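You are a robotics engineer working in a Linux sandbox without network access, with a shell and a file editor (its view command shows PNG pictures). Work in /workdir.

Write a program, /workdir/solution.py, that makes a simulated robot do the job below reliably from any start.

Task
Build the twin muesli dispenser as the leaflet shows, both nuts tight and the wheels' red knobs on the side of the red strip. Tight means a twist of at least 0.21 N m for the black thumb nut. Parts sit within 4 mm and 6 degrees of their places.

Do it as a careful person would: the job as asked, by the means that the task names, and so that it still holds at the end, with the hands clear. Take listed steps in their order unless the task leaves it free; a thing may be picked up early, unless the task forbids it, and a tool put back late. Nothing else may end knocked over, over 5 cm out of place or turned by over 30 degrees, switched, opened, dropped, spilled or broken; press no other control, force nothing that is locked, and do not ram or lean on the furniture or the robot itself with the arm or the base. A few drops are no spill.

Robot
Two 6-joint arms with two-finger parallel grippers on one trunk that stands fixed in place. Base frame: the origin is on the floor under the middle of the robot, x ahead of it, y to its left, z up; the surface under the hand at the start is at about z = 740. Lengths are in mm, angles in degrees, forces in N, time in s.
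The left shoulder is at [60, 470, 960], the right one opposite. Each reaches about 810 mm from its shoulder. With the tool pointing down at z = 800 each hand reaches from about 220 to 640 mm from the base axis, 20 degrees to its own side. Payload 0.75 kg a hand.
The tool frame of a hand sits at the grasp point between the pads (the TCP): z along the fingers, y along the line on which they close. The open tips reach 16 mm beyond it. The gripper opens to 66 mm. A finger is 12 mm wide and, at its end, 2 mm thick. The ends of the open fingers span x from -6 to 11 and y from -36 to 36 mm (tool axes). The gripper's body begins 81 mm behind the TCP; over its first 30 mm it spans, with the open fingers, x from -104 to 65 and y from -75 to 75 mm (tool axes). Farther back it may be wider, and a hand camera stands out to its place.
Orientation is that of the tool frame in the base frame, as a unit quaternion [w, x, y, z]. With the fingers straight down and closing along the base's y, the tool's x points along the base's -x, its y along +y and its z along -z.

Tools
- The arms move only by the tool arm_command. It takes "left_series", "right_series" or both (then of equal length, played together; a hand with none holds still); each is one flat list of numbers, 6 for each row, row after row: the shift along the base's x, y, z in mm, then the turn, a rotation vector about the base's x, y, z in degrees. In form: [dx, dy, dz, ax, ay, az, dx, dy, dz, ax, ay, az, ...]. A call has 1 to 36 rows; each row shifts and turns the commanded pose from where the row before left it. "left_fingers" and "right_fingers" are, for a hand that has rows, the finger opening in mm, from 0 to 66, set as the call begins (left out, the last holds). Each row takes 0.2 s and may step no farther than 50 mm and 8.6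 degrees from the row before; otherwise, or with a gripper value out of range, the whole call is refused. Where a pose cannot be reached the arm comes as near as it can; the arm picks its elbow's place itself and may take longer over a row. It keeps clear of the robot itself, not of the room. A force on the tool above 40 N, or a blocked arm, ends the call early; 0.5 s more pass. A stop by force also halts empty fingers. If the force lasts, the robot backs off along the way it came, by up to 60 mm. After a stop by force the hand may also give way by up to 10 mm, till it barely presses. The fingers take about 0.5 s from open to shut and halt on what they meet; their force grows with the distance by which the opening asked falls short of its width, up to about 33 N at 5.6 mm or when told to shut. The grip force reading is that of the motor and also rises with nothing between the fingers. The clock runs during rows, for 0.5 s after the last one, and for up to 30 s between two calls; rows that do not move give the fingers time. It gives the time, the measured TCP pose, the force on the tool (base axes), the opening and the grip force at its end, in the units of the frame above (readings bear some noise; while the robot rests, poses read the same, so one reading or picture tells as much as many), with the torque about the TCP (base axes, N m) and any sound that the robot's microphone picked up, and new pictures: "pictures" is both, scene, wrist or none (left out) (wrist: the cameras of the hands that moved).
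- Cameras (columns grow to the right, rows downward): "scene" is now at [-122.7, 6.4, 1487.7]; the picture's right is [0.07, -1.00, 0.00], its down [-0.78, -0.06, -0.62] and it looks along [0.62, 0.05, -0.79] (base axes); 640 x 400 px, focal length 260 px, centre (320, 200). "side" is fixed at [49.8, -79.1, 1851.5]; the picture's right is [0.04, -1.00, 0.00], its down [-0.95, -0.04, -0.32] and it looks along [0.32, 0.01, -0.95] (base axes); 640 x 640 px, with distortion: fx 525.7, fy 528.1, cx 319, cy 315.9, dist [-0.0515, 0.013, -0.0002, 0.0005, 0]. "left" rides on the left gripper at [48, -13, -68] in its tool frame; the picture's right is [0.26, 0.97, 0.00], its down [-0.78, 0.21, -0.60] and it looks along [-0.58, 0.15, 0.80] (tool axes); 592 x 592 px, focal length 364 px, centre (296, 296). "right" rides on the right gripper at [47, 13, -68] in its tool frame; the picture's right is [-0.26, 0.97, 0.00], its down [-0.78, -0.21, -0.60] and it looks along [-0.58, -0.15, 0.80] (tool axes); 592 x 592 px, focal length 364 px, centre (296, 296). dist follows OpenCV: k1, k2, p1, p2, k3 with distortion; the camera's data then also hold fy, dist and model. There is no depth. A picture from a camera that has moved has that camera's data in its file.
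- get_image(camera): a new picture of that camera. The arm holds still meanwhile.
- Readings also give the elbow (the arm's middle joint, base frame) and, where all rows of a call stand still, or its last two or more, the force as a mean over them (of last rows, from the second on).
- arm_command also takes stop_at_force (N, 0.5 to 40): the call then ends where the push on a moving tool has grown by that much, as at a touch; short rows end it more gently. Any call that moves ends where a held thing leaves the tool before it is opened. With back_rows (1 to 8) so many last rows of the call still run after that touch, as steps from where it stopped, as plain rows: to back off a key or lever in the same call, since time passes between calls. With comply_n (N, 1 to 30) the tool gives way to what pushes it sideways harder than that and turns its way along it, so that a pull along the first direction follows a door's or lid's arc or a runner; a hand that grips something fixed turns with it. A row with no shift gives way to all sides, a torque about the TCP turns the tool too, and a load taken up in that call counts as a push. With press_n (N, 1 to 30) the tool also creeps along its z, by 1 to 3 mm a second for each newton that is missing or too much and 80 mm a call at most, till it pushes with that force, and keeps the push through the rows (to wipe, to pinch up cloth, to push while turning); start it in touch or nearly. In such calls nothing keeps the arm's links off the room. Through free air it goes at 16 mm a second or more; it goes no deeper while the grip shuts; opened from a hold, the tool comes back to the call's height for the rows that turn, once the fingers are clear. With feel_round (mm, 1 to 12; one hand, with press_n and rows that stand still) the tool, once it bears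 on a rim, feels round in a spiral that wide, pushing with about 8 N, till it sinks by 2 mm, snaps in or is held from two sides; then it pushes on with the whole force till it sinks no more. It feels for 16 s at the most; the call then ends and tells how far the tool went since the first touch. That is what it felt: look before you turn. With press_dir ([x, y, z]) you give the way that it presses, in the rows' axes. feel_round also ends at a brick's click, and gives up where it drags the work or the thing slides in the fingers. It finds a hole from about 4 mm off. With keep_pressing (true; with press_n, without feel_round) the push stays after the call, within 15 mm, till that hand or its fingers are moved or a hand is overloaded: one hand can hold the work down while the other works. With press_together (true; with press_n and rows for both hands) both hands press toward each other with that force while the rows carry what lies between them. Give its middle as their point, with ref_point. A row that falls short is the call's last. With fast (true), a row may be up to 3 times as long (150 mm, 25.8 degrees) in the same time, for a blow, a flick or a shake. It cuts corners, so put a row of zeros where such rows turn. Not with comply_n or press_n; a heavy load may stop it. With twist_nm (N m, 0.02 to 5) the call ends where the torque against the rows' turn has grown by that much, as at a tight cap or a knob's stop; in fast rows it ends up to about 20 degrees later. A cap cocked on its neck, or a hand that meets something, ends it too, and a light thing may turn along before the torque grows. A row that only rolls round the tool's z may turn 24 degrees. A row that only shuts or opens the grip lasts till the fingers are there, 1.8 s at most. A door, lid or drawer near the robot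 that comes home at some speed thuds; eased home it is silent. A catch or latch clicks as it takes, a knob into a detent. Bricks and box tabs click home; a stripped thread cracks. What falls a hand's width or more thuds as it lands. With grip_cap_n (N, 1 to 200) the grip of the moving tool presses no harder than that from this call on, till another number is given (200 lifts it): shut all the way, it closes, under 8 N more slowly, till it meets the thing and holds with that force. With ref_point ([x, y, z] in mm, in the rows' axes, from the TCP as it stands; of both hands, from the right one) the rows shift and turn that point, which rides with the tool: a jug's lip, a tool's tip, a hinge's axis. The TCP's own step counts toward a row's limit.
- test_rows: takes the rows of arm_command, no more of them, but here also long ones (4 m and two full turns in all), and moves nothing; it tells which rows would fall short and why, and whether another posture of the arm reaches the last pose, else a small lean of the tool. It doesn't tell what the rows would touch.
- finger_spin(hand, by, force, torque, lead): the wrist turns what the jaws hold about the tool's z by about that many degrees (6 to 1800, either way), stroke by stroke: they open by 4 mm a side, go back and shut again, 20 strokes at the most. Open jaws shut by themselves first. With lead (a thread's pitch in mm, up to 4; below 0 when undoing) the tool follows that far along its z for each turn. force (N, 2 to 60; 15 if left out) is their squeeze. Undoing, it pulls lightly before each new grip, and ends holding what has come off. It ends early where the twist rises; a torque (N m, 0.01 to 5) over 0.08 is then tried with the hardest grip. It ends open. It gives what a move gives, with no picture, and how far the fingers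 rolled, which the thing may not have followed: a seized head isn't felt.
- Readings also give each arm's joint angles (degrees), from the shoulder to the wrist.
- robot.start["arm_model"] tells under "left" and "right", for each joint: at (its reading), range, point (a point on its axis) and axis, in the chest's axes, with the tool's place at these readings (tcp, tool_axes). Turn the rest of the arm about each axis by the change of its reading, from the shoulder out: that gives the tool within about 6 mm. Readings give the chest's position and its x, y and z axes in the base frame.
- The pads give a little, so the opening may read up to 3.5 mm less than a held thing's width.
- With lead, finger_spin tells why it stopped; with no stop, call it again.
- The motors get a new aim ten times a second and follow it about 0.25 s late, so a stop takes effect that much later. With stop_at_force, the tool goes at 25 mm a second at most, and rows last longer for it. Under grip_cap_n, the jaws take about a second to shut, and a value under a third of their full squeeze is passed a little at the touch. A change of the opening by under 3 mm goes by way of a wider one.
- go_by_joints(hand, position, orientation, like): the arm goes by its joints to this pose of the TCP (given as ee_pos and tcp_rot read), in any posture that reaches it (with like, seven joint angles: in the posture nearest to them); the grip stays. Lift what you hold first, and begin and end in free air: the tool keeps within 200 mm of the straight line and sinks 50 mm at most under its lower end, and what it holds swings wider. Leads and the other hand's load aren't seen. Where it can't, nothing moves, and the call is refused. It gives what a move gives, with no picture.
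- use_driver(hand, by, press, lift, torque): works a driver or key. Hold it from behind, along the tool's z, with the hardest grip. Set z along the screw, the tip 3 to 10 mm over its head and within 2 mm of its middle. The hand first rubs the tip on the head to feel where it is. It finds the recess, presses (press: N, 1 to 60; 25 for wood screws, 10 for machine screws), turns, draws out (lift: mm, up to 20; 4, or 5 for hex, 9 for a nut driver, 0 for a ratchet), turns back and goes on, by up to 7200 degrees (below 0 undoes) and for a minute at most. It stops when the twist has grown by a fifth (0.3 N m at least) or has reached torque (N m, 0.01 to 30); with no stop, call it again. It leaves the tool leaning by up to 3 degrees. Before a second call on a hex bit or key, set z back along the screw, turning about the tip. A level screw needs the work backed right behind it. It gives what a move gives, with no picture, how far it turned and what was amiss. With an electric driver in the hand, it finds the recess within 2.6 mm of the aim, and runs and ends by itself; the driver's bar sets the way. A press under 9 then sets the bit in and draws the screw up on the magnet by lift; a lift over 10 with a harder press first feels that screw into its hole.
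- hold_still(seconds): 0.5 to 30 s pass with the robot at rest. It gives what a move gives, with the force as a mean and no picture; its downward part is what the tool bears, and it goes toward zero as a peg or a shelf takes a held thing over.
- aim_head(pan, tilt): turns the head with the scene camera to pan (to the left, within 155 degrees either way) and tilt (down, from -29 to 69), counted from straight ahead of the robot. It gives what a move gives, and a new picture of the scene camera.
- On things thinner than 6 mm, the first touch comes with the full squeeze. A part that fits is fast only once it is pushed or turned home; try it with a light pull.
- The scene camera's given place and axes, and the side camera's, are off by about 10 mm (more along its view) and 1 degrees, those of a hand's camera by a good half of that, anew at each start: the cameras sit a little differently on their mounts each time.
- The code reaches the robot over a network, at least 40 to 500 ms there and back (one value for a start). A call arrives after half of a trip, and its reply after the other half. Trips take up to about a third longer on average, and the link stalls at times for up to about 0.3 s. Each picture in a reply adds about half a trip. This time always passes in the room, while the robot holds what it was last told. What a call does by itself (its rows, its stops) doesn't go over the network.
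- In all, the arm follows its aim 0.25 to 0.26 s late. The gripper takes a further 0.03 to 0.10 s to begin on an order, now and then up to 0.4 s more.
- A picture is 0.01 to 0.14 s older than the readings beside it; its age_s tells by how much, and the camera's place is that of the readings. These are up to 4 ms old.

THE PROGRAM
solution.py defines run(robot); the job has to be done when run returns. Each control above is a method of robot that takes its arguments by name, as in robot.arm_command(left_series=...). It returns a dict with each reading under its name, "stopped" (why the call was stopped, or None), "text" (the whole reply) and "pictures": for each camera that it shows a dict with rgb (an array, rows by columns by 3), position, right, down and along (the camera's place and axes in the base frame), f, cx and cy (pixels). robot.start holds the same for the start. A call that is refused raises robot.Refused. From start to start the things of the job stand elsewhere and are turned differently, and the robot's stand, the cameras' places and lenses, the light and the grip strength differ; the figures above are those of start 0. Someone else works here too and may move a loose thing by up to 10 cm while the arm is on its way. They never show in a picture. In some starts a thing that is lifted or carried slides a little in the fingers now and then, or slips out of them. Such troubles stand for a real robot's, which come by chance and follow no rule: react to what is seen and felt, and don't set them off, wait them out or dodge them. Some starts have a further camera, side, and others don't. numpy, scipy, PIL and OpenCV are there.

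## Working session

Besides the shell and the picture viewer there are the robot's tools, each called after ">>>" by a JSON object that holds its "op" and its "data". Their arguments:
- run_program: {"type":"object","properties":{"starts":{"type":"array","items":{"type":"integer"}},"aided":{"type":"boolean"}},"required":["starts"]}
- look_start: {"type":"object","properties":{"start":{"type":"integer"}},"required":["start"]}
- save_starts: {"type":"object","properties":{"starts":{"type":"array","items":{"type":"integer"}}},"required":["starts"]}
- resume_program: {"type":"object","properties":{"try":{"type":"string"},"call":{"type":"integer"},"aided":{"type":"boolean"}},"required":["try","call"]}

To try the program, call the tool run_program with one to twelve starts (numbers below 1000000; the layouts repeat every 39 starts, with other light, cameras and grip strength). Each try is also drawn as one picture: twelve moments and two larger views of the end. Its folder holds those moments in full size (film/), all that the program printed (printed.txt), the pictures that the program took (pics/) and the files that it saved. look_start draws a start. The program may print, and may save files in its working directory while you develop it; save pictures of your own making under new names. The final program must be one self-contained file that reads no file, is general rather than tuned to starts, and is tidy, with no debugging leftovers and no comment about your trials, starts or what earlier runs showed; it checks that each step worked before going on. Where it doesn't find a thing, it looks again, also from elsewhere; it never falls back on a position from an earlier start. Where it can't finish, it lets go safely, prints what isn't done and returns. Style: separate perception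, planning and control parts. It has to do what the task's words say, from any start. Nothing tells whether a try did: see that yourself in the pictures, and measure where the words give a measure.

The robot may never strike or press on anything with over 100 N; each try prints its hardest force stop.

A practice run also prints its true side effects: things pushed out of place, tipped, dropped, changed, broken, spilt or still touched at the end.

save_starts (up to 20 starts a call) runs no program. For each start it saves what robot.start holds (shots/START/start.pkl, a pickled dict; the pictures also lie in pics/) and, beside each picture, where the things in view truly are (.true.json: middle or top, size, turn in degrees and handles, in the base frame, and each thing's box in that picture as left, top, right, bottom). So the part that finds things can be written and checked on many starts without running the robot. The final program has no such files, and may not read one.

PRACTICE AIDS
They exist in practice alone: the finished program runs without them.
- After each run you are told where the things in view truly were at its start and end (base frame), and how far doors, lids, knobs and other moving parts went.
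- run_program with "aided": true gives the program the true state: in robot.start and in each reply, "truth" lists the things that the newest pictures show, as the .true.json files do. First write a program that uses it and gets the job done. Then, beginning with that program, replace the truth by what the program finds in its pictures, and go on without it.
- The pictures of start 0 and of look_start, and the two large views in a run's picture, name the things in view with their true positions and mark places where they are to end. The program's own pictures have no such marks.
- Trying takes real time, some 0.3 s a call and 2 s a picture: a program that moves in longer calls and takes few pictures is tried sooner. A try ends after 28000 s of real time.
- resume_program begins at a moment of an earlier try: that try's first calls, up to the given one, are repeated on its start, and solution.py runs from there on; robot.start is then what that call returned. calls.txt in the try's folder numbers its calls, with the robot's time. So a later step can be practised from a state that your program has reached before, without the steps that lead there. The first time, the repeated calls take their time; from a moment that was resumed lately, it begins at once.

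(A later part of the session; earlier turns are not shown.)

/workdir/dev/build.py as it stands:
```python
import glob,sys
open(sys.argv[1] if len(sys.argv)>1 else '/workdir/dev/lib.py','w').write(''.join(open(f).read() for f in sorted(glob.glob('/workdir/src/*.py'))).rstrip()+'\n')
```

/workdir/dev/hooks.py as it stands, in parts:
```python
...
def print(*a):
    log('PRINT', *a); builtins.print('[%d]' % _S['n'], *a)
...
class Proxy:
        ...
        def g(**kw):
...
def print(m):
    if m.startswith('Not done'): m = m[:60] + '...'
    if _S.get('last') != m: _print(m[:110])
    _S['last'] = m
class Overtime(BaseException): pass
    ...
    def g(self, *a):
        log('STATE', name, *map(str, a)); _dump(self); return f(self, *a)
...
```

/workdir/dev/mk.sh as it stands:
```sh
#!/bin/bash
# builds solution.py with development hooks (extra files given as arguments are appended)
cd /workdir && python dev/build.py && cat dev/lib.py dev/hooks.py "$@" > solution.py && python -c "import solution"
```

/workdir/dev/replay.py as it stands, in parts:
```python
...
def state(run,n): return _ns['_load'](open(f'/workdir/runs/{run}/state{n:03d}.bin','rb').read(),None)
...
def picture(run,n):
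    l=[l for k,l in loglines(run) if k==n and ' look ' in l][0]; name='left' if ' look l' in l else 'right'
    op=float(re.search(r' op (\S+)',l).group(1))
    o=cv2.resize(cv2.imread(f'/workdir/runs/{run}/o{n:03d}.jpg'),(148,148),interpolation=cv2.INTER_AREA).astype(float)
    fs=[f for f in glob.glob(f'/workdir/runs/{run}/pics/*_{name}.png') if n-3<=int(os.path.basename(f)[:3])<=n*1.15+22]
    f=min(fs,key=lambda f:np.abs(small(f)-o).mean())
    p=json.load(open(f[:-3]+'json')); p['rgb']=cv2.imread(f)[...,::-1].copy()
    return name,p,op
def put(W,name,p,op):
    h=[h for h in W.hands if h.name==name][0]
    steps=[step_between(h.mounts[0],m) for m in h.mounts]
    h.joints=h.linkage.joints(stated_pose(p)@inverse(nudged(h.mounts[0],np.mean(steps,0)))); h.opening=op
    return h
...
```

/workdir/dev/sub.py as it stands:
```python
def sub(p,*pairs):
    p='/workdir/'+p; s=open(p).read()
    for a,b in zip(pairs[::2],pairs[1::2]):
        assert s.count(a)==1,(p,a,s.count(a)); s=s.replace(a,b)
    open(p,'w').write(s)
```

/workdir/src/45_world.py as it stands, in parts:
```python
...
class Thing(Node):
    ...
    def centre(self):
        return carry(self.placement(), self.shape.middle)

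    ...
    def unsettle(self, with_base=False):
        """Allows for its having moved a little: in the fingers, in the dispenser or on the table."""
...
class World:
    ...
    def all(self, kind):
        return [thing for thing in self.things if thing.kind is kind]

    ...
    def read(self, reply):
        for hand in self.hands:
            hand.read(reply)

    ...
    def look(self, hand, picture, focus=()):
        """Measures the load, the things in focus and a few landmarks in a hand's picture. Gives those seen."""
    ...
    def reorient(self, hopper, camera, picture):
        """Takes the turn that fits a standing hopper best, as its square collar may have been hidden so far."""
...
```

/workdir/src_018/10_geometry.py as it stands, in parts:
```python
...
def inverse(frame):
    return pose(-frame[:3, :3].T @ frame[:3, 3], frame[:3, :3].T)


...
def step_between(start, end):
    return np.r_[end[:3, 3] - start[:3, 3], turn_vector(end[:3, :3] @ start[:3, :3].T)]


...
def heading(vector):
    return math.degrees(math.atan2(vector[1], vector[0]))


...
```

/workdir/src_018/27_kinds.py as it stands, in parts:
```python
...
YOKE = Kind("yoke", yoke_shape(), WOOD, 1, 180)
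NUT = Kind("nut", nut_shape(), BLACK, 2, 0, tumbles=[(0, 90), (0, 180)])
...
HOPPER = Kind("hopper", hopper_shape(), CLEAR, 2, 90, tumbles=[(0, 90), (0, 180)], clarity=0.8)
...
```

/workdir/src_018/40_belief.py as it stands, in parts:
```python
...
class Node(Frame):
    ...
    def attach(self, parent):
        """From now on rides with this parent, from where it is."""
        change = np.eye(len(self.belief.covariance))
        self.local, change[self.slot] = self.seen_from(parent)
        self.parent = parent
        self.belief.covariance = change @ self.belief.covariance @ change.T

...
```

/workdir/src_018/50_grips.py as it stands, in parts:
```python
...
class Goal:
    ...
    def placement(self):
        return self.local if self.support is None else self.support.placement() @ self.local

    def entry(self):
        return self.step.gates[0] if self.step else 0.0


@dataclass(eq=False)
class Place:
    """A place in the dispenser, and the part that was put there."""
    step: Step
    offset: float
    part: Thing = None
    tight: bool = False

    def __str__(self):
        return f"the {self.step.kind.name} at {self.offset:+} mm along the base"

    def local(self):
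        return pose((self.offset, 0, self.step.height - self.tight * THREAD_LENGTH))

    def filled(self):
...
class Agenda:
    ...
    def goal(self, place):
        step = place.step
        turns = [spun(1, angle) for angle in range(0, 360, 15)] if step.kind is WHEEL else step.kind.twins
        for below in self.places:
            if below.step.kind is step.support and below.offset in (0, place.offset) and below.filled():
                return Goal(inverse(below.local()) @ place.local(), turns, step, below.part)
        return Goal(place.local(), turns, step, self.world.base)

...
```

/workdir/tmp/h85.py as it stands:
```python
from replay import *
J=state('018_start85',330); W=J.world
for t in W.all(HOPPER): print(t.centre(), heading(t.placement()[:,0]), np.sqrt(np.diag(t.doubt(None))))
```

```bash
cd /workdir; cat src/55_planner.py
```

```text
# ---------------------------------------------------------------------------
# Planning: free postures and routes
# ---------------------------------------------------------------------------

def trunk_shape():
    shape = Shape()
    shape.block((-100, 177), pair(620), (770, 835), BLACK)
    for side in pair(470):
        shape.drum((100, 70), (835, 900), BLACK, frame=pose((60, side, 0)), outline=False)
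    return shape.finish()


TRUNK = trunk_shape()
HOVER, LIFT, ABOVE = 55.0, 30.0, 18.0
EASY, FEASIBLE = 14.0, 40.0


def height_of(body):
    return carry(body[1], body[0].hull)[:, 2].min() - TABLE


def backed(tools, distance):
    return tools @ pose((0, 0, -distance))


def lifted(frames, height):
    return pose(height * UP) @ frames


def strain(hand, tools):
    """The cost of the posture at each tool pose; infinite where it is out of reach."""
    joints = hand.joints_for(tools)
    room = hand.linkage.room(joints)
    tilt = np.degrees(np.arccos(np.clip(-tools[..., 2, 2], -1, 1)))
    cost = (np.maximum(25 - room, 0) / 14) ** 2 + (tilt / 35) ** 2 + (joints[..., 5] / 200) ** 2
    return np.where((room > 0) & (tilt < 75), cost + (joints[..., 3] / 90) ** 2, np.inf)


def arm_gap(hand, joints, opening, obstacles, limit, load=None):
    """How near an arm in this posture, or its load, comes to the obstacles, the table or the trunk."""
    jaws, gripper, forearm, _ = hand.bodies(joints, opening)
    bodies = [jaws, gripper, forearm] + ([(load.shape, jaws[1] @ load.local)] if load else [])
    limit = min(limit, height_of(jaws) + 12, *map(height_of, bodies[1:]))
    for body, obstacle in itertools.product(bodies, obstacles + [(TRUNK, np.eye(4))]):
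        if limit > 0:
            limit = gap_between(body, obstacle, limit)
    return limit


class Site:
    """The ways to hold a part at one place, where it may have any of some poses."""

    def __init__(self, hands, grips, poses, obstacles, entry=0.0):
        self.hands, self.grips, self.obstacles, self.place = hands, grips, obstacles, poses[0, :3, 3]
        tools = np.array([lifted(poses, grip.drop if entry else 0) @ grip.tool for grip in grips])
        top = lifted(poses @ np.array([grip.tool for grip in grips])[:, None], max(entry + ABOVE, LIFT))
        self.stations = np.stack([tools, backed(tools, HOVER / 2), backed(tools, HOVER), top], 2)
        self.strains = {hand: strain(hand, self.stations).max(-1) for hand in hands}
        self.known = {}

    def best(self, hand, g):
        """The cost and the index of the best pose for a hand with grip g; tight places cost more."""
        if (hand, g) not in self.known:
            best, strains = (np.inf, -1), self.strains[hand][g]
            for index in np.argsort(strains):
                if strains[index] < best[0]:
                    best = min(best, (strains[index] + self.tightness(hand, g, index), index))
            self.known[hand, g] = best
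        return self.known[hand, g]

    def usable(self):
        return transfer(self, self) is not None

    def tightness(self, hand, g, index):
        opening, tools, gap = self.grips[g].opening, self.stations[g, index], 12.0
        if height_of((hand.jaws(opening), tools[0])) < 1:
            return np.inf
        for tool in tools:
            gap = arm_gap(hand, hand.joints_for(tool), opening, self.obstacles, gap)
            if gap < 2:
                return np.inf
        return ((12 - gap) / 6) ** 2


@dataclass
class Transfer:
    """A hand, a grip, and which of the part's poses it takes at either site."""
    cost: float
    hand: Hand
    grip: Grip
    twin: int
    turn: int


def transfer(source, target, limit=np.inf):
    """The best way from one site to another with one grip, for less than the limit; None if there is none."""
    own, best = np.array([grip.cost for grip in source.grips]), None
    options = [(bound, hand, g) for hand in source.hands
               for g, bound in enumerate(own + source.strains[hand].min(1) + target.strains[hand].min(1))]
    for bound, hand, g in sorted(options, key=lambda option: option[0]):
        if bound >= limit:
            break
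        picking, index = source.best(hand, g)
        if picking < limit and (cost := own[g] + picking + target.best(hand, g)[0]) < limit:
            limit = cost
            best = Transfer(cost, hand, source.grips[g], index, target.best(hand, g)[1])
    return best


@dataclass
class Stroke:
    """A hand, its grip on a nut, and how far it can turn the nut with that grip."""
    hand: Hand
    grip: Grip
    angle: float


class Planner:
    def __init__(self, world):
        self.world = world
        self.random = np.random.default_rng(0)

    def obstacles(self, *ignored, moved=None):
        """The shapes and poses of the things at rest, some of them perhaps at other poses."""
        return [(thing.shape, (moved or {}).get(thing, thing.placement())) for thing in self.world.things
                if thing.located and not thing.held() and thing not in ignored]

    def gap(self, hand):
        return arm_gap(hand, hand.joints, None, self.obstacles(), 30, self.world.load(hand))

    def site(self, thing, goal=None, obstacles=None):
        """The site of a part where it is, or at a goal."""
        goal = goal or Goal(thing.placement(), thing.kind.twins)
        return Site(self.world.hands, grips_for(thing.kind), goal.placement() @ np.array(goal.turns),
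                    obstacles or self.obstacles(thing), goal.entry())

    def forecast(self, agenda):
        """For each loose part, its sites on the table and in the dispenser once the earlier parts are in."""
        sites, moved = {}, {}
        for place in agenda.places:
            thing = None if place.filled() else agenda.part_for(place, moved)
            if thing:
                obstacles, goal = self.obstacles(thing, moved=moved), agenda.goal(place)
                sites[thing] = self.site(thing, None, obstacles), self.site(thing, goal, obstacles)
                moved[thing] = goal.placement()
        return sites

    def free_spots(self, thing):
        """Places well inside the mat where this thing could stand clear of the others."""
        spots = np.array([(x, y, TABLE) for x in range(250, 600, 25) for y in range(-500, 501, 25)])
        spots, needed = spots[self.world.inset(spots) > 70], np.ptp(thing.shape.hull, axis=0)[:2].min() / 2 + 28
        for shape, placement in self.obstacles(thing):
            spots = spots[outside(carry(placement, shape.hull), spots) > needed]
        return spots

    def stops(self, thing, spots, rest):
        """Goals on the table at these spots, in this rest, that leave room all round."""
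        obstacles, middle = self.obstacles(thing), carry(rest, thing.shape.middle) * (1, 1, 0)
        for spot, yaw in itertools.product(spots, np.arange(0, thing.kind.yaw_period(rest) or 1, 30)):
            placement = pose(spot, about(2, yaw)) @ pose(-middle) @ rest
            if min(gap_between((thing.shape, placement), other, 20) for other in obstacles) >= 20:
                yield Goal(placement, thing.kind.twins)

    def handy_spots(self, thing, places, away_from=None):
        """A choice of free spots, in easy reach of the arms nearest to some places; those near the thing first."""
        shoulders = [min((hand.linkage.shoulder for hand in self.world.hands),
                         key=lambda shoulder: np.linalg.norm(shoulder - place)) for place in places]
        spots = [spot for spot in self.free_spots(thing)
                 if not away_from or np.linalg.norm(spot - away_from.centre()) > 130]
        spots.sort(key=lambda spot: np.linalg.norm(spot - thing.centre()) + sum(
            max(np.linalg.norm(spot - shoulder) - 500, 0) ** 2 / 10 for shoulder in shoulders))
        return spots[:3] + spots[3:80:8]

    def relay(self, thing, target, rest, limit=FEASIBLE, away_from=None, all_the_way=True):
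        """A goal on the table, in this rest, by way of which a part gets to a site; or None.

        If it need not get all the way, it is enough that it can be picked there among the site's obstacles.
        """
        source, best = self.site(thing), None
        if not (source.usable() and target.usable()):
            return None
        places = (source.place, target.place) if all_the_way else (source.place,)
        for goal in self.stops(thing, self.handy_spots(thing, places, away_from), rest):
            first = transfer(source, self.site(thing, goal), limit)
            stop = first and self.site(thing, goal, target.obstacles)
            onward = first and transfer(stop, target if all_the_way else stop, limit - first.cost)
            if onward:
                best, limit = goal, first.cost + onward.cost - 0.5
        return best

    def righting(self, thing):
        """A goal on the table that takes a fallen part a step nearer to standing upright, or None."""
        spots, rests = self.handy_spots(thing, [thing.centre()])[::3], thing.kind.rests
        for count, rest in enumerate(rests):
            better = [goal.local for other in rests[:count or 1] for goal in self.stops(thing, spots, other)]
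            goal = better and self.relay(thing, self.site(thing, Goal(np.eye(4), better)), rest, 2 * FEASIBLE)
            if goal:
                return goal
        return None

    def blocker(self, thing):
        """A loose neighbour without which a hemmed-in part could be picked, or None."""
        if self.site(thing).usable():
            return None
        loose = [other for other in self.world.things if other.located and other.parent is None
                 and other.kind in GRIPS and other is not thing]
        loose.sort(key=lambda other: gap_between(thing.body(), other.body(), 200))
        return next((other for other in loose[:4]
                     if self.site(thing, None, self.obstacles(thing, other)).usable()), None)

    def preparation(self, agenda, settled):
        """A part and a goal on the table for it that make a later step easier, if there is such a move."""
        sites = self.forecast(agenda)
        for thing, (source, target) in sites.items():
            if thing.stands() and (thing in settled or transfer(source, target, EASY)):
                continue
            direct = thing.stands() and transfer(source, target)
            if thing.stands():
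                goal = self.relay(thing, target, thing.kind.rests[0], direct.cost if direct else 2 * FEASIBLE)
            else:
                goal = self.righting(thing)
            if goal:
                return thing, goal
            if direct:
                settled.add(thing)
            elif not source.usable():
                mover = self.blocker(thing) or thing
                goal = self.relay(mover, sites[mover][1], mover.kind.rests[0], away_from=thing, all_the_way=False)
                if goal:
                    return mover, goal
        return None, None

    def best_turn(self, hand, grip, goal):
        """The cost and the index of the goal's best turn for the load, as it lies in the fingers now."""
        load = self.world.load(hand)
        grip = replace(grip, tool=inverse(load.local))
        poses = goal.placement() @ np.array(goal.turns)
        return Site([hand], [grip], poses, self.obstacles(), goal.entry()).best(hand, 0)

    def aside(self, hand, grip):
        """A goal on the table for the load and its best turn: upright, else in another rest, else as it hangs."""
        load, home = self.world.load(hand), hand.linkage.shoulder * (0, 0.6, 0) + (400, 0, TABLE)
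        spots = sorted(self.free_spots(load), key=lambda spot: np.linalg.norm(spot - home))
        for rest in load.kind.rests + [lifted(grounded(load.shape, DOWN @ load.local[:3, :3]), 6)]:
            best, least = None, np.inf
            for count, goal in enumerate(self.stops(load, spots[::5] + spots, rest)):
                cost, index = self.best_turn(hand, grip, goal)
                if cost < least:
                    best, least = (goal, index), cost
                if least < count / 4 or count > 400:
                    break
            if best:
                return best
        return None

    def stroke(self, nut):
        """The best way to turn a nut on its rod, if any: a long stroke with an upright hand and a bent elbow."""
        obstacles, best, merit = self.obstacles(nut, self.world.base), None, -np.inf
        turns = np.array([spun(2, -yaw) for yaw in range(0, 720, 8)])
        for (bend, worth), grip, hand in itertools.product(((25, 1.0), (0, 0.6)), TWISTING_GRIPS, self.world.hands):
            tools = nut.placement() @ turns @ grip.tool
            postures, penalty = hand.joints_for(tools), 3 * (180 - lean(grip.tool))
            free = (hand.linkage.room(postures) > 4) & (postures[:, 2] > Linkage.STRAIGHT_ELBOW + bend)
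            free &= hand.linkage.room(hand.joints_for(backed(tools, HOVER / 2))) > 0
            if worth * min(4 * free.sum(), 288) - penalty <= merit:
                continue
            free[:45] = free[45:] = [ok and arm_gap(hand, joints, grip.opening, obstacles, 3) >= 3
                                     for ok, joints in zip(free[:45], postures)]
            linked = free[:-1] & free[1:] & (np.abs(np.diff(postures, axis=0)).max(1) < 20)
            for first in range(45):
                length = np.r_[linked[first:], False].argmin()
                angle = 8 * min(length, 36)
                if angle >= 24 and worth * angle - penalty > merit:
                    start = turns[first + max(length - 36, 0) // 2] @ grip.tool
                    best, merit = Stroke(hand, replace(grip, tool=start), angle), worth * angle - penalty
        return best

    def viewpoint(self, hand, spot, tried=()):
        """The cost and posture of a look at a spot from a direction other than those tried, and the direction."""
        eye, ray = hand.camera.local[:3, 3], hand.camera.local[:3, :3] @ unit((0, -0.3, 1))
        tools = np.array([pose(spot, about(2, yaw) @ about(1, -tilt) @ DOWN) @ pose(-eye - far * ray)
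                          for yaw in range(0, 360, 20) for tilt in range(-40, 21, 10) for far in (280, 340)])
        rays, postures = tools[:, :3, :3] @ ray, hand.joints_for(tools)
        costs = 0.5 * strain(hand, tools) + 8 * np.maximum(rays[:, 2] + 0.9, 0)
        costs += np.linalg.norm(postures - hand.joints, axis=1) / 150
        for direction in tried:
            costs += 20 * np.maximum(rays @ direction - 0.8, 0)
        obstacles = self.obstacles()
        for index in np.argsort(costs)[:np.isfinite(costs).sum()]:
            if arm_gap(hand, postures[index], 66, obstacles, 35, self.world.load(hand)) >= 35:
                return costs[index], postures[index], rays[index]
        return np.inf, None, None

    def route(self, hand, end, opening):
        """Postures that lead clear of everything from the present one to the end; None if none are found."""
        start, load, obstacles = hand.joints, self.world.load(hand), self.obstacles()

        def gap(joints):
            return arm_gap(hand, joints, opening, obstacles, 22, load)

        ends = [(hand.tool(joints)[:3, 3], gap(joints) - 3) for joints in (start, end)]
        least_room = min(-8, hand.linkage.room(start) - 1)

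        def free(path):
            for a, b in zip(path, path[1:]):
                count = math.ceil(np.abs((b - a) * (10, 10, 9, 4, 4, 3)).sum() / 22)
                for joints in self.random.permutation(np.linspace(a, b, count + 1)[1:]):
                    place = hand.tool(joints)[:3, 3]
                    needed = min(22, *(near + 0.15 * np.linalg.norm(place - point) for point, near in ends))
                    if hand.linkage.room(joints) < least_room or gap(joints) < needed:
                        return False
            return True

        def raised(joints, angle):
            joints = joints + angle * np.array([0, -1, 0.2, 0, 0.8, 0])
            return np.clip(joints, hand.linkage.LOWEST, hand.linkage.HIGHEST)

        if free([start, end]):
            return [end]
        angles = sorted(itertools.product((0, 5, 10, 16, 24, 34), repeat=2), key=lambda two: 3 * max(two) + sum(two))
        for first, last in angles[1:]:
            path = [start, raised(start, first), raised(end, last), end]
            if free(path):
                return path[1:]
        for _ in range(150):
            vias = [raised(joints + self.random.normal(0, (7, 5, 12, 12, 12, 15)), self.random.uniform(0, 35))
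                    for joints in (start, end)]
            if free([start, *vias, end]):
                return [*vias, end]
        return None
```

```bash
cd /workdir/dev; export OMP_NUM_THREADS=1; cat > ../tmp/e2.py <<'E'
from sub import sub
sub('src/50_grips.py',
'''        return self.step.gates[0] if self.step else 0.0
''','''        return self.step.gates[0] if self.step else 0.0

    def spreads(self):
        return np.array(self.step.spreads() if self.step else (30, 30, 0.2, 0.2, 0.2, 30))

    def nearest_to(self, thing):
        """The goal's turn that a part is nearest to, as a pose in the frame of the part's parent."""
        wanted = min((self.placement() @ turn for turn in self.turns),
                     key=lambda wanted: np.abs(wanted - thing.placement())[:3, :3].sum())
        return inverse(thing.parent.placement()) @ wanted if thing.parent else wanted

    def reached_by(self, thing):
        error = step_between(self.nearest_to(thing), thing.local)
        if thing.kind is NUT:
            error[2] = max(error[2], 0)
        return np.all(np.abs(error) <= self.spreads() + np.multiply((1.8, 1.8, 2.5, 3, 3, 3), 1 if self.step else 2))
''')
E
PYTHONPATH=.:$PYTHONPATH python ../tmp/e2.py; python build.py; cat > ../tmp/y44.py <<'E'
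from replay import *
J=state('018_start44',90); W=J.world; y=W.all(YOKE)[0]; pl=[p for p in J.agenda.places if p.step.kind is YOKE][0]
y.attach(W.base); g=J.agenda.goal(pl); print(step_between(g.nearest_to(y),y.local), g.reached_by(y))
y.unsettle(with_base=True)
name,p,op=picture('018_start44',92); h=put(W,name,p,op); print([t.kind.name for t in W.look(h,p,[y])])
print(step_between(g.nearest_to(y),y.local), g.reached_by(y))
J=state('018_start85',330); W=J.world; t=max(W.all(HOPPER),key=lambda t:t.centre()[1])
name,p,op=picture('018_start85',332); h=put(W,name,p,op); print(heading(t.local[:,0])); W.reorient(t,h.camera,p); W.look(h,p,[t]); print(heading(t.local[:,0]), t.support)
E
PYTHONPATH=.:$PYTHONPATH python ../tmp/y44.py; cd ..; cat src/32_survey.py
```

```text
[ 2.81  0.03  0.03  0.25 -0.05  0.23] False
['wheel', 'hopper', 'nut', 'lid', 'yoke', 'cup', 'base']
[ 0.17  0.16 -0.26  0.32 -0.02  0.05] True
30.394856792502438
-2.859315761675183 0.7860914617815365
# ---------------------------------------------------------------------------
# Perception: finding things on the mat by their colours
# ---------------------------------------------------------------------------

# For each material: the logarithms of its lightness, blueness and redness beside the mat's, then their spreads.
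TINTS = np.array([
    [-0.05, 0.0, 0.0, 0.25, 0.045, 0.04],
    [0.03, -0.31, 0.0, 0.32, 0.065, 0.04],
    [-1.2, -0.17, 0.0, 0.38, 0.18, 0.06],
    [-0.5, -1.25, 0.45, 0.40, 0.35, 0.18],
    [-0.15, -0.88, -0.04, 0.35, 0.16, 0.06],
    [-0.08, -0.31, 0.0, 0.30, 0.06, 0.04],
    [-0.15, -0.16, 0.0, 0.22, 0.055, 0.04],
])
CELL = 2.2


@dataclass
class Find:
    kind: Kind
    placement: np.ndarray
    gain: float = 0.0
    quality: float = 0.0


def tints_of(rgb):
    r, g, b = np.moveaxis(np.log(rgb + 8.0), -1, 0)
    return np.stack([np.log(rgb.mean(-1) + 8.0), b - r, r - g + 0.5 * (b - r)], -1)


class Survey:
    """Explains a picture's colours as things that rest on the mat, or within some mm of it.

    Poses are in the robot's frame.
    """

    def __init__(self, view, camera, margin=0.0):
        self.view, self.camera = view, camera
        self.step = max(1, round(CELL * view.focal / (camera[2, 3] - TABLE)))
        size = view.size // self.step
        width, height = size * self.step
        rgb, hidden = (cv2.resize(image[:height, :width], size, interpolation=cv2.INTER_AREA)
                       for image in (view.rgb, view.hidden.astype(np.float32)))
        cells = np.moveaxis(np.indices(size[::-1])[::-1], 0, -1)
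        self.rays = view.rays(self.pixel(cells.reshape(-1, 2))).reshape(*size[::-1], 3) @ camera[:3, :3].T
        shown = (hidden == 0) & (self.rays[..., 2] < -0.2)
        self.mat, mat_tint = self.find_mat(rgb, shown)
        self.region = shown & (cv2.distanceTransform(1 - self.mat, cv2.DIST_L2, 3) <= margin / CELL)
        self.fits = self.material_fits(rgb, mat_tint)
        self.explained = self.fits[MAT].copy()
        self.depth = np.full(size[::-1], np.inf)

    def pixel(self, cells):
        return (cells + 0.5) * self.step - 0.5

    def cell(self, points):
        return (self.view.project(carry(inverse(self.camera), points)) + 0.5) / self.step - 0.5

    def point_at(self, cell, height):
        ray = self.camera[:3, :3] @ self.view.rays(self.pixel(np.array([cell])))[0]
        return self.camera[:3, 3] + ray * (height - self.camera[2, 3]) / min(ray[2], -0.05)

    @staticmethod
    def find_mat(rgb, shown):
        """The cells that the blue mat spans, and its tint."""
        tints, mat = tints_of(rgb), np.zeros(shown.shape, np.uint8)
        blue = shown & (tints[..., 0] > 3.7)
        if blue.any():
            blue &= tints[..., 1] > np.percentile(tints[blue, 1], 96) - 0.1
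        blue = cv2.morphologyEx(blue.astype(np.uint8), cv2.MORPH_OPEN, disc(2))
        if not blue.any():
            return mat, np.zeros(3)
        cv2.fillConvexPoly(mat, cv2.convexHull(cv2.findNonZero(blue)), 1)
        return cv2.erode(mat, disc(1)), np.median(tints[blue > 0], 0)

    def mat_corners(self):
        return np.array([self.point_at(cell, TABLE) for cell in cv2.convexHull(cv2.findNonZero(self.mat))[:, 0]])

    def material_fits(self, rgb, mat_tint):
        """For each material, how well it fits each cell. Off the mat, the prevailing colour stands in for it."""
        tints, prevailing = tints_of(rgb), tints_of(cv2.medianBlur(rgb.astype(np.uint8), 61))
        deviations = tints - mat_tint - TINTS[:, None, None, :3]
        deviations[MAT] = np.where(self.mat[..., None], deviations[MAT], tints - prevailing)
        distances = ((deviations / TINTS[:, None, None, 3:]) ** 2).sum(-1)
        return (np.log(np.exp(-distances / 2) + 0.02) * self.region).astype(np.float32)

    def render(self, shape, placement):
        """The part of the picture that a thing covers, with the depths and materials there; or None."""
        corners = self.cell(carry(placement, shape.hull))
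        low = np.maximum(np.floor(corners.min(0)), 0).astype(int)
        high = np.minimum(np.ceil(corners.max(0)) + 1, self.depth.shape[::-1]).astype(int)
        if np.any(high <= low):
            return None
        window = slice(low[1], high[1]), slice(low[0], high[0])
        rays = self.rays[window]
        depth, material = shape.cast(carry(inverse(placement), self.camera[:3, 3]),
                                     rays.reshape(-1, 3) @ placement[:3, :3], tinted=True)
        return window, depth.reshape(rays.shape[:2]), material.reshape(rays.shape[:2])

    def changes(self, shape, placement):
        """The pixels at which a thing would show, its depth there and how well it would fit them."""
        drawn = self.render(shape, placement)
        if drawn is None:
            return (np.zeros(0, int),) * 2, np.zeros(0), np.zeros(0), 0
        window, depth, material = drawn
        shows = (depth < self.depth[window]) & ((material != CLEAR) | np.isinf(self.depth[window]))
        rows, columns = np.nonzero(shows & self.region[window])
        where = rows + window[0].start, columns + window[1].start
        material = material[rows, columns]
        depth = np.where(material == CLEAR, 1e6, depth[rows, columns])
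        return where, depth, self.fits[(material, *where)], np.isfinite(drawn[1]).sum()

    def explain(self, shape, placement):
        where, depth, fits, _ = self.changes(shape, placement)
        self.depth[where], self.explained[where] = depth, np.maximum(fits, -0.5)

    def weigh(self, find):
        where, _, fits, area = self.changes(find.kind.shape, find.placement)
        find.gain = float((fits - self.explained[where]).sum())
        find.quality = find.gain / max(len(fits), 0.4 * area, 8)
        return find

    def slide(self, kind, placement, reach):
        """Shifts a thing over the table, within the reach in cells, to where it explains the most."""
        drawn = self.render(kind.shape, placement)
        if drawn is None:
            return Find(kind, placement, -np.inf)
        (rows, columns), depth, material = drawn
        height, width = self.depth.shape
        around = np.ix_(np.clip(np.arange(rows.start - reach, rows.stop + reach), 0, height - 1),
                        np.clip(np.arange(columns.start - reach, columns.stop + reach), 0, width - 1))
        middle = carry(placement, kind.shape.middle)
        free = self.depth[around] > np.linalg.norm(middle - self.camera[:3, 3])
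        gains = np.zeros((2 * reach + 1,) * 2, np.float32)
        for m in np.unique(material[np.isfinite(depth)]):
            evidence = (self.fits[m][around] - self.explained[around]) * free
            gains += cv2.matchTemplate(evidence, (material == m).astype(np.float32), cv2.TM_CCORR)
        _, gain, _, peak = cv2.minMaxLoc(gains)
        moved = self.point_at(self.cell(middle) + peak - reach, middle[2])
        return Find(kind, shifted(placement, moved - middle), gain)

    def seeds(self, kind, count):
        """Cells amid unexplained patches of the kind's material."""
        evidence = np.maximum(self.fits[kind.material] - self.explained, 0)
        width = 0.25 * np.median(np.ptp(kind.shape.hull, axis=0)) / 3.0
        smooth = cv2.GaussianBlur(evidence, (0, 0), max(width, 1.5))
        rows, columns = np.nonzero((smooth == cv2.dilate(smooth, disc(int(width) + 3))) & (smooth > 0.6))
        order = np.argsort(-smooth[rows, columns])[:count]
        return np.c_[columns, rows][order]

    def turned(self, find, yaws, reach):
        """The best of a find's poses after some turns about its middle, each with a slide by a share of its size."""
        middle = pose(carry(find.placement, find.kind.shape.middle))
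        distance = np.linalg.norm((middle - self.camera)[:3, 3])
        cells = int(reach * find.kind.shape.radius * self.view.focal / self.step / distance) + 2
        poses = [middle @ spun(2, yaw) @ inverse(middle) @ find.placement for yaw in yaws]
        return max((self.slide(find.kind, placement, cells) for placement in poses), key=lambda found: found.gain)

    def fit(self, kind, rest, cell):
        """The best pose of a resting thing that covers this cell."""
        middle = carry(rest, kind.shape.middle)
        find = Find(kind, pose(self.point_at(cell, TABLE + middle[2]) - middle) @ rest)
        period, step = kind.yaw_period(rest), min(30.0, 1800 / kind.shape.radius)
        find = self.turned(find, [0] if kind is LEAFLET else np.arange(0, period or 1, step), 0.7)
        return self.weigh(self.turned(find, [0], 0.2))

    def polish(self, find):
        period, step = find.kind.yaw_period(find.placement), min(30.0, 1800 / find.kind.shape.radius)
        for change in (step, step, step / 2, step / 4, step / 8) if period else (0,):
            find = self.turned(find, {-change, 0, change}, 0.2)
        return self.weigh(find)

    def rivals(self, find):
        """The same thing in its other rests, where these explain nearly as much."""
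        cell = self.cell(carry(find.placement, find.kind.shape.middle))
        rivals = [self.polish(self.fit(find.kind, rest, cell)) for rest in find.kind.rests
                  if not np.allclose(rest[2, :3], find.placement[2, :3])]
        return [rival for rival in rivals if rival.gain > 0.6 * find.gain]

    def search(self, wanted, fallen, accept):
        """Offers things of the wanted kinds, which are listed once for each; the large ones first.

        A kind that may have fallen is offered in each of its rests. The pose that is taken comes back, or None.
        """
        wanted = list(wanted)
        for group in [LEAFLET], [BASE], [YOKE], KINDS[3:], KINDS[3:]:
            offers = [self.fit(kind, rest, cell) for kind in group if kind in wanted
                      for cell in self.seeds(kind, 3 if kind.count == 1 else 10)
                      for rest in kind.rests[:None if kind in fallen else 1]]
            while offers := [o for o in map(self.weigh, offers) if o.kind in wanted and o.quality > 0.8]:
                offers.sort(key=lambda offer: offer.gain * offer.quality)
                best = self.polish(offers.pop())
                taken = accept([best] + (self.rivals(best) if best.kind in fallen else []))
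                if taken is not None:
                    wanted.remove(best.kind)
                    self.explain(best.kind.shape, taken)
```

```bash
cd /workdir; cat src/10_geometry.py src/20_shape.py src/35_linkage.py
```

```text
# ---------------------------------------------------------------------------
# Geometry: a pose is a 4 x 4 matrix, lengths are in mm and angles in degrees
# ---------------------------------------------------------------------------

def turn(vector):
    """The rotation matrix of a rotation vector."""
    return Rotation.from_rotvec(np.array(vector, float), degrees=True).as_matrix()


def turn_vector(matrix):
    return Rotation.from_matrix(matrix).as_rotvec(degrees=True)


def about(axis, angle):
    """The rotation about axis 0, 1 or 2."""
    c, s = math.cos(math.radians(angle)), math.sin(math.radians(angle))
    i, j = (axis + 1) % 3, (axis + 2) % 3
    matrix = np.eye(3)
    matrix[i, i], matrix[i, j], matrix[j, i], matrix[j, j] = c, -s, s, c
    return matrix


def pose(position=(0, 0, 0), rotation=None):
    matrix = np.eye(4)
    matrix[:3, 3] = position
    if rotation is not None:
        matrix[:3, :3] = rotation
    return matrix


def inverse(frame):
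    return pose(-frame[:3, :3].T @ frame[:3, 3], frame[:3, :3].T)


def carry(frame, points):
    """Points given in a frame, as seen from outside it."""
    return np.asarray(points, float) @ frame[:3, :3].T + frame[:3, 3]


def nudged(frame, step):
    """The frame shifted by step[:3] and turned about its own origin by step[3:]."""
    return pose(frame[:3, 3] + step[:3], turn(step[3:]) @ frame[:3, :3])


def step_between(start, end):
    return np.r_[end[:3, 3] - start[:3, 3], turn_vector(end[:3, :3] @ start[:3, :3].T)]


def subdivided(frames, shift, angle):
    """The frames after the first, with more in between so that no step shifts or turns farther than this."""
    path = []
    for start, end in zip(frames, frames[1:]):
        step = step_between(start, end)
        count = math.ceil(max(np.linalg.norm(step[:3]) / shift, np.linalg.norm(step[3:]) / angle, 1))
        path += [nudged(start, step * k / count) for k in range(1, count)] + [end]
    return path


def lever(offset):
    """The matrix that takes a frame's small step to the step of a point at this offset from its origin."""
    matrix = np.eye(6)
    matrix[:3, 3:] = np.radians(np.cross(np.eye(3), offset)).T
    return matrix


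def both(rotation):
    """The matrix that turns both halves of a step."""
    return np.kron(np.eye(2), rotation)


def shifted(frame, shift):
    return pose(frame[:3, 3] + shift, frame[:3, :3])


def spun(axis, angle):
    return pose(rotation=about(axis, angle))


def unit(vectors):
    vectors = np.asarray(vectors, float)
    return vectors / np.maximum(np.linalg.norm(vectors, axis=-1, keepdims=True), 1e-9)


def pointing(start, end):
    """A frame at the start whose z axis points to the end."""
    x, y, z = unit(end - start)
    return pose(start, about(2, heading((x, y))) @ about(1, heading((z, math.hypot(x, y)))))


def heading(vector):
    return math.degrees(math.atan2(vector[1], vector[0]))


def outside(corners, points):
    """Seen from above, roughly how far some points lie outside the hull of the corners."""
    sides = ConvexHull(corners[:, :2]).equations
    return (points[..., :2] @ sides[:, :2].T + sides[:, 2]).max(-1)


def lean(frame):
    """The angle between the frame's z axis and the vertical."""
    return math.degrees(math.acos(np.clip(frame[2, 2], -1, 1)))


# ---------------------------------------------------------------------------
# Models of the things: convex solids, and the edges that a camera can see
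# ---------------------------------------------------------------------------

MAT, WHITE, BLACK, RED, WOOD, STEEL, CLEAR, UNKNOWN = range(8)


def wireframe(corners, faces, spacing=6.0):
    """Points along the edges of a convex solid."""
    corners = corners[ConvexHull(corners).vertices]
    touching = (np.abs(corners @ faces[:, :3].T + faces[:, 3]) < 0.05).astype(int)
    points = [corners]
    for i, j in zip(*np.nonzero(np.triu(touching @ touching.T >= 2, 1))):
        count = math.ceil(np.linalg.norm(corners[j] - corners[i]) / spacing)
        points.append(np.linspace(corners[i], corners[j], count + 1)[1:-1])
    points = np.vstack(points)
    return points[np.unique(np.rint(points / 2.5), axis=0, return_index=True)[1]]


def pair(half):
    return -half, half


class Shape:
    """A rigid thing, made of convex solids."""

    def __init__(self, spacing=2.5):
        self.spacing = spacing
        self.solids, self.materials, self.cones = [], [], []
        self.points, self.tangents = np.zeros((0, 3)), np.zeros((0, 3))

    def solid(self, corners, material):
        self.solids.append(np.array(corners, float))
        self.materials.append(material)

    def block(self, xs, ys, zs, material, frame=np.eye(4)):
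        self.solid(carry(frame, list(itertools.product(xs, ys, zs))), material)

    def drum(self, radii, heights, material, bore=None, frame=np.eye(4), outline=True):
        """A cylinder or cone along z, hollow if the radii of a bore are given."""
        count = 16
        angles = np.linspace(0, 2 * np.pi, count + 1)

        def rim(radius, z):
            return carry(frame, np.c_[radius * np.cos(angles), radius * np.sin(angles), np.full(count + 1, z)])

        outer = [rim(r, z) for r, z in zip(radii, heights)]
        if bore is None:
            self.solid(np.vstack(outer), material)
        else:
            inner = [rim(r / math.cos(np.pi / count), z) for r, z in zip(bore, heights)]
            for k in range(count):
                self.solid(np.vstack([ring[k:k + 2] for ring in outer + inner]), material)
        if outline:
            self.cones.append((frame, radii, heights))

    def path(self, corners, closed=False, frame=np.eye(4)):
        corners = carry(frame, corners)
        if closed:
            corners = np.vstack([corners, corners[:1]])
        for a, b in zip(corners, corners[1:]):
            count = max(1, int(np.linalg.norm(b - a) / self.spacing))
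            shares = (np.arange(count)[:, None] + 0.5) / count
            self._add(a + shares * (b - a), np.tile(unit(b - a), (count, 1)))

    def rectangle(self, xs, ys, z):
        self.path([(xs[0], ys[0], z), (xs[1], ys[0], z), (xs[1], ys[1], z), (xs[0], ys[1], z)], closed=True)

    def uprights(self, xs, ys, zs):
        for x, y in itertools.product(xs, ys):
            self.path([(x, y, zs[0]), (x, y, zs[1])])

    def circle(self, radius, z, frame=np.eye(4)):
        count = max(14, int(2 * np.pi * radius / self.spacing))
        a = np.arange(count) * 2 * np.pi / count
        self._add(carry(frame, np.c_[radius * np.cos(a), radius * np.sin(a), np.full(count, z)]),
                  np.c_[-np.sin(a), np.cos(a), np.zeros(count)] @ frame[:3, :3].T)

    def _add(self, points, tangents):
        self.points = np.vstack([self.points, points])
        self.tangents = np.vstack([self.tangents, tangents])

    def finish(self):
        faces = [np.unique(ConvexHull(s).equations.round(4), axis=0) for s in self.solids]
        self.skin = np.vstack([wireframe(s, f) for s, f in zip(self.solids, faces)])
        self.planes = np.vstack(faces)
        self.first_plane = np.cumsum([0] + [len(f) for f in faces[:-1]])
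        self.materials = np.array(self.materials)
        self.corners = np.vstack(self.solids)
        self.hull = self.corners[ConvexHull(self.corners).vertices]
        self.low, self.high = self.corners.min(0), self.corners.max(0)
        self.middle = (self.low + self.high) / 2
        self.radius = np.linalg.norm(self.corners - self.middle, axis=1).max()
        return self

    def edges(self, eye):
        """Points and tangents of the fixed edges, and of the round sides' outlines as seen from the eye."""
        points, tangents = [self.points], [self.tangents]
        for frame, (r0, r1), (z0, z1) in self.cones:
            x, y, z = carry(inverse(frame), eye)
            share = (r0 + (r1 - r0) * (z - z0) / (z1 - z0)) / max(math.hypot(x, y), 1e-6)
            if abs(share) > 0.95:
                continue
            count = max(1, int((z1 - z0) / self.spacing))
            for angle in math.atan2(y, x) + math.acos(share) * np.array([-1, 1]):
                c, s = math.cos(angle), math.sin(angle)
                a, b = carry(frame, [(r0 * c, r0 * s, z0), (r1 * c, r1 * s, z1)])
                points.append(a + (np.arange(count)[:, None] + 0.5) / count * (b - a))
                tangents.append(np.tile(unit(b - a), (count, 1)))
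        return np.vstack(points), np.vstack(tangents)

    def cast(self, eye, rays, margin=0.0, tinted=False):
        """Distance and material of the first opaque solid along each unit ray, the solids grown by the margin.

        If tinted, a clear solid counts where there is no opaque one.
        """
        depth, material = np.full(len(rays), np.inf), np.full(len(rays), UNKNOWN)
        towards = self.middle - eye
        near = np.nonzero(towards @ towards - (rays @ towards) ** 2 < (self.radius + abs(margin) + 1) ** 2)[0]
        if len(near) == 0:
            return depth, material
        gaps = (margin - self.planes[:, 3] - self.planes[:, :3] @ eye).astype(np.float32)[:, None]
        slopes = (self.planes[:, :3] @ rays[near].T).astype(np.float32)
        slopes[np.abs(slopes) < 1e-7] = 1e-7
        crossing = gaps / slopes
        enter = np.maximum.reduceat(np.where(slopes < 0, crossing, 0), self.first_plane)
        leave = np.minimum.reduceat(np.where(slopes > 0, crossing, np.inf), self.first_plane)
        enter[enter >= leave] = np.inf
        clear = (self.materials == CLEAR)[:, None]
        if not tinted:
            enter[clear[:, 0]] = np.inf
        first = (enter + 1e4 * clear).argmin(0)
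        depth[near] = enter[first, np.arange(len(near))]
        material[near] = np.where(np.isfinite(depth[near]), self.materials[first], UNKNOWN)
        return depth, material

    def clearance(self, points):
        """A lower bound of each point's distance from the solids; below zero inside them."""
        heights = self.planes[:, :3] @ points.T + self.planes[:, 3:]
        return np.maximum.reduceat(heights, self.first_plane).min(0)


def gap_between(one, other, limit):
    """Roughly the distance between two bodies, each a shape and a pose; the limit if it is more."""
    apart = np.linalg.norm(carry(one[1], one[0].middle) - carry(other[1], other[0].middle))
    if apart < one[0].radius + other[0].radius + limit:
        for (shape, placement), (solid, frame) in (one, other), (other, one):
            points = carry(inverse(frame) @ placement, shape.skin)
            points = points[np.all((points > solid.low - limit) & (points < solid.high + limit), 1)]
            if len(points):
                limit = min(limit, solid.clearance(points).min())
    return limit


# ---------------------------------------------------------------------------
# Kinematics
# ---------------------------------------------------------------------------

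class Linkage:
    """An arm's six joints: waist, shoulder, elbow, forearm roll, wrist pitch and wrist roll."""

    UPPER_ARM, FOREARM, TOOL = np.array([59.55, 0.0, 300.0]), 300.0, 199.75
    STRAIGHT_ELBOW = heading((UPPER_ARM[2], UPPER_ARM[0]))
    LOWEST = np.array([-100.0, -90.0, STRAIGHT_ELBOW + 12, -120.0, 10.0, -171.0])
    HIGHEST = np.array([100.0, 69.0, 165.0, 120.0, 122.0, 171.0])

    def __init__(self, side):
        """The side is 1 for the right arm and -1 for the left."""
        self.shoulder = np.array([60.0, -470.0 * side, 960.0])
        self.senses = np.array([side, 1, 1, side, 1, side])

    def links(self, joints):
        """The tool's pose, and a point and the direction of each joint's axis."""
        point, rotation, points, axes = self.shoulder, np.eye(3), [], []
        offsets = {2: self.UPPER_ARM, 3: self.FOREARM * UP}
        for k, (axis, angle) in enumerate(zip((2, 1, 1, 2, 1, 2), joints)):
            if k in offsets:
                point = point + rotation @ offsets[k]
            rotation = rotation @ about(axis, angle)
            points.append(point)
            axes.append(rotation[:, axis])
        return pose(point + self.TOOL * rotation[:, 2], rotation), np.array(points), np.array(axes)

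    def tool(self, joints):
        return self.links(joints)[0]

    def jacobian(self, joints):
        tool, points, axes = self.links(joints)
        return np.c_[np.radians(np.cross(axes, tool[:3, 3] - points)), axes].T

    def loads(self, joints):
        """Roughly, the torque of the links' weight about each joint, in N m."""
        tool, points, axes = self.links(joints)
        centres = np.array([points[1] + points[2], points[2] + points[3], 1.2 * points[3] + 0.8 * tool[:3, 3]]) / 2
        weights = np.array([7.8, 6.9, 7.8]) * (np.arange(6)[:, None] <= np.array([1, 2, 5]))
        moments = (weights[..., None] * (centres - points[:, None])).sum(1)
        return (np.cross(moments, -UP) * axes).sum(1) / 1000

    def joints(self, tools):
        """The joint angles for one tool pose or many; out of reach, the elbow comes out straight."""
        wrist = tools[..., :3, 3] - self.TOOL * tools[..., :3, 2] - self.shoulder
        waist = np.arctan2(wrist[..., 1], wrist[..., 0])
        out, upper = np.hypot(wrist[..., 0], wrist[..., 1]), np.linalg.norm(self.UPPER_ARM)
        cosine = (out ** 2 + wrist[..., 2] ** 2 - upper ** 2 - self.FOREARM ** 2) / (2 * upper * self.FOREARM)
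        bend = np.arccos(np.clip(cosine, -1, 1))
        rise = np.arctan2(out, wrist[..., 2])
        rise = rise - np.arctan2(self.FOREARM * np.sin(bend), upper + self.FOREARM * np.cos(bend))
        forearm = Rotation.from_euler("ZY", np.stack([waist, rise + bend], -1).reshape(-1, 2)).as_matrix()
        hand = np.swapaxes(forearm.reshape(tools[..., :3, :3].shape), -1, -2) @ tools[..., :3, :3]
        angles = np.stack([waist, rise, bend, np.arctan2(hand[..., 1, 2], hand[..., 0, 2]),
                           np.arccos(np.clip(hand[..., 2, 2], -1, 1)),
                           np.arctan2(hand[..., 2, 1], -hand[..., 2, 0])], -1)
        return np.degrees(angles) + self.STRAIGHT_ELBOW * np.array([0, -1, 1, 0, 0, 0])

    def room(self, joints):
        """How many degrees the joints are from the nearest of their limits."""
        return np.minimum(joints - self.LOWEST, self.HIGHEST - joints).min(-1)
```

```bash
cd /workdir; python dev/build.py tmp/clean.py; wc tmp/clean.py; awk 'length>120{print FILENAME": "FNR}' tmp/clean.py; python - <<'E'
import ast,re,collections
src=open('/workdir/tmp/clean.py').read(); t=ast.parse(src)
words=collections.Counter(re.findall(r'[A-Za-z_]\w*',re.sub(r'""".*?"""|#.*','',src,flags=re.S) if False else src))
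names=collections.Counter()
for n in ast.walk(t):
    if isinstance(n,ast.Name) and isinstance(n.ctx,ast.Load): names[n.id]+=1
    if isinstance(n,ast.Attribute) and isinstance(n.ctx,ast.Load): names[n.attr]+=1
for n in ast.walk(t):
    if isinstance(n,(ast.FunctionDef,ast.ClassDef)) and not names[n.name] and not n.name.startswith('__'): print('unused def',n.name)
    if isinstance(n,ast.Name) and isinstance(n.ctx,ast.Store) and not names[n.id] and n.id!='_': print('unused name',n.id,n.lineno)
    if isinstance(n,ast.Attribute) and isinstance(n.ctx,ast.Store) and not names[n.attr]: print('unused attr',n.attr,n.lineno)
    if isinstance(n,ast.FunctionDef):
        used={m.id for m in ast.walk(n) if isinstance(m,ast.Name) and isinstance(m.ctx,ast.Load)}
        for a in n.args.args:
            if a.arg not in used and a.arg!='self': print('unused arg',n.name,a.arg)
        for m in ast.walk(n):
            if isinstance(m,ast.Name) and isinstance(m.ctx,ast.Store) and m.id not in used and m.id!='_': print('unused local',n.name,m.id)
E
grep -n "open(\|truth\|print(" tmp/clean.py
```

```text
  2678  14039 124746 tmp/clean.py
2428:                print(f"Setback: {setback}.")
2456:            print(f"Setback: {setback}.")
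2458:        print("Not done: " + ", ".join(map(str, undone)) + "." if undone else "The dispenser is built.")
```

```bash
cd /workdir; ls runs | sed 's/.*start//' | sort -n | uniq -c | awk '{printf "%s(%s) ",$2,$1}'; echo; dev/mk.sh; df -h /workdir | tail -1
```

```text
0(8) 1(5) 2(3) 3(3) 4(4) 5(2) 6(3) 7(1) 8(1) 9(1) 10(4) 11(4) 12(2) 13(2) 14(3) 15(1) 16(1) 17(2) 18(3) 19(1) 20(3) 21(3) 22(4) 23(2) 24(2) 25(3) 26(1) 27(2) 28(1) 39(1) 40(1) 43(1) 44(1) 45(1) 46(1) 47(1) 48(1) 49(1) 52(1) 54(1) 55(1) 85(1) 86(1) 
/dev/vda        252G   13G   70G  15% /
```

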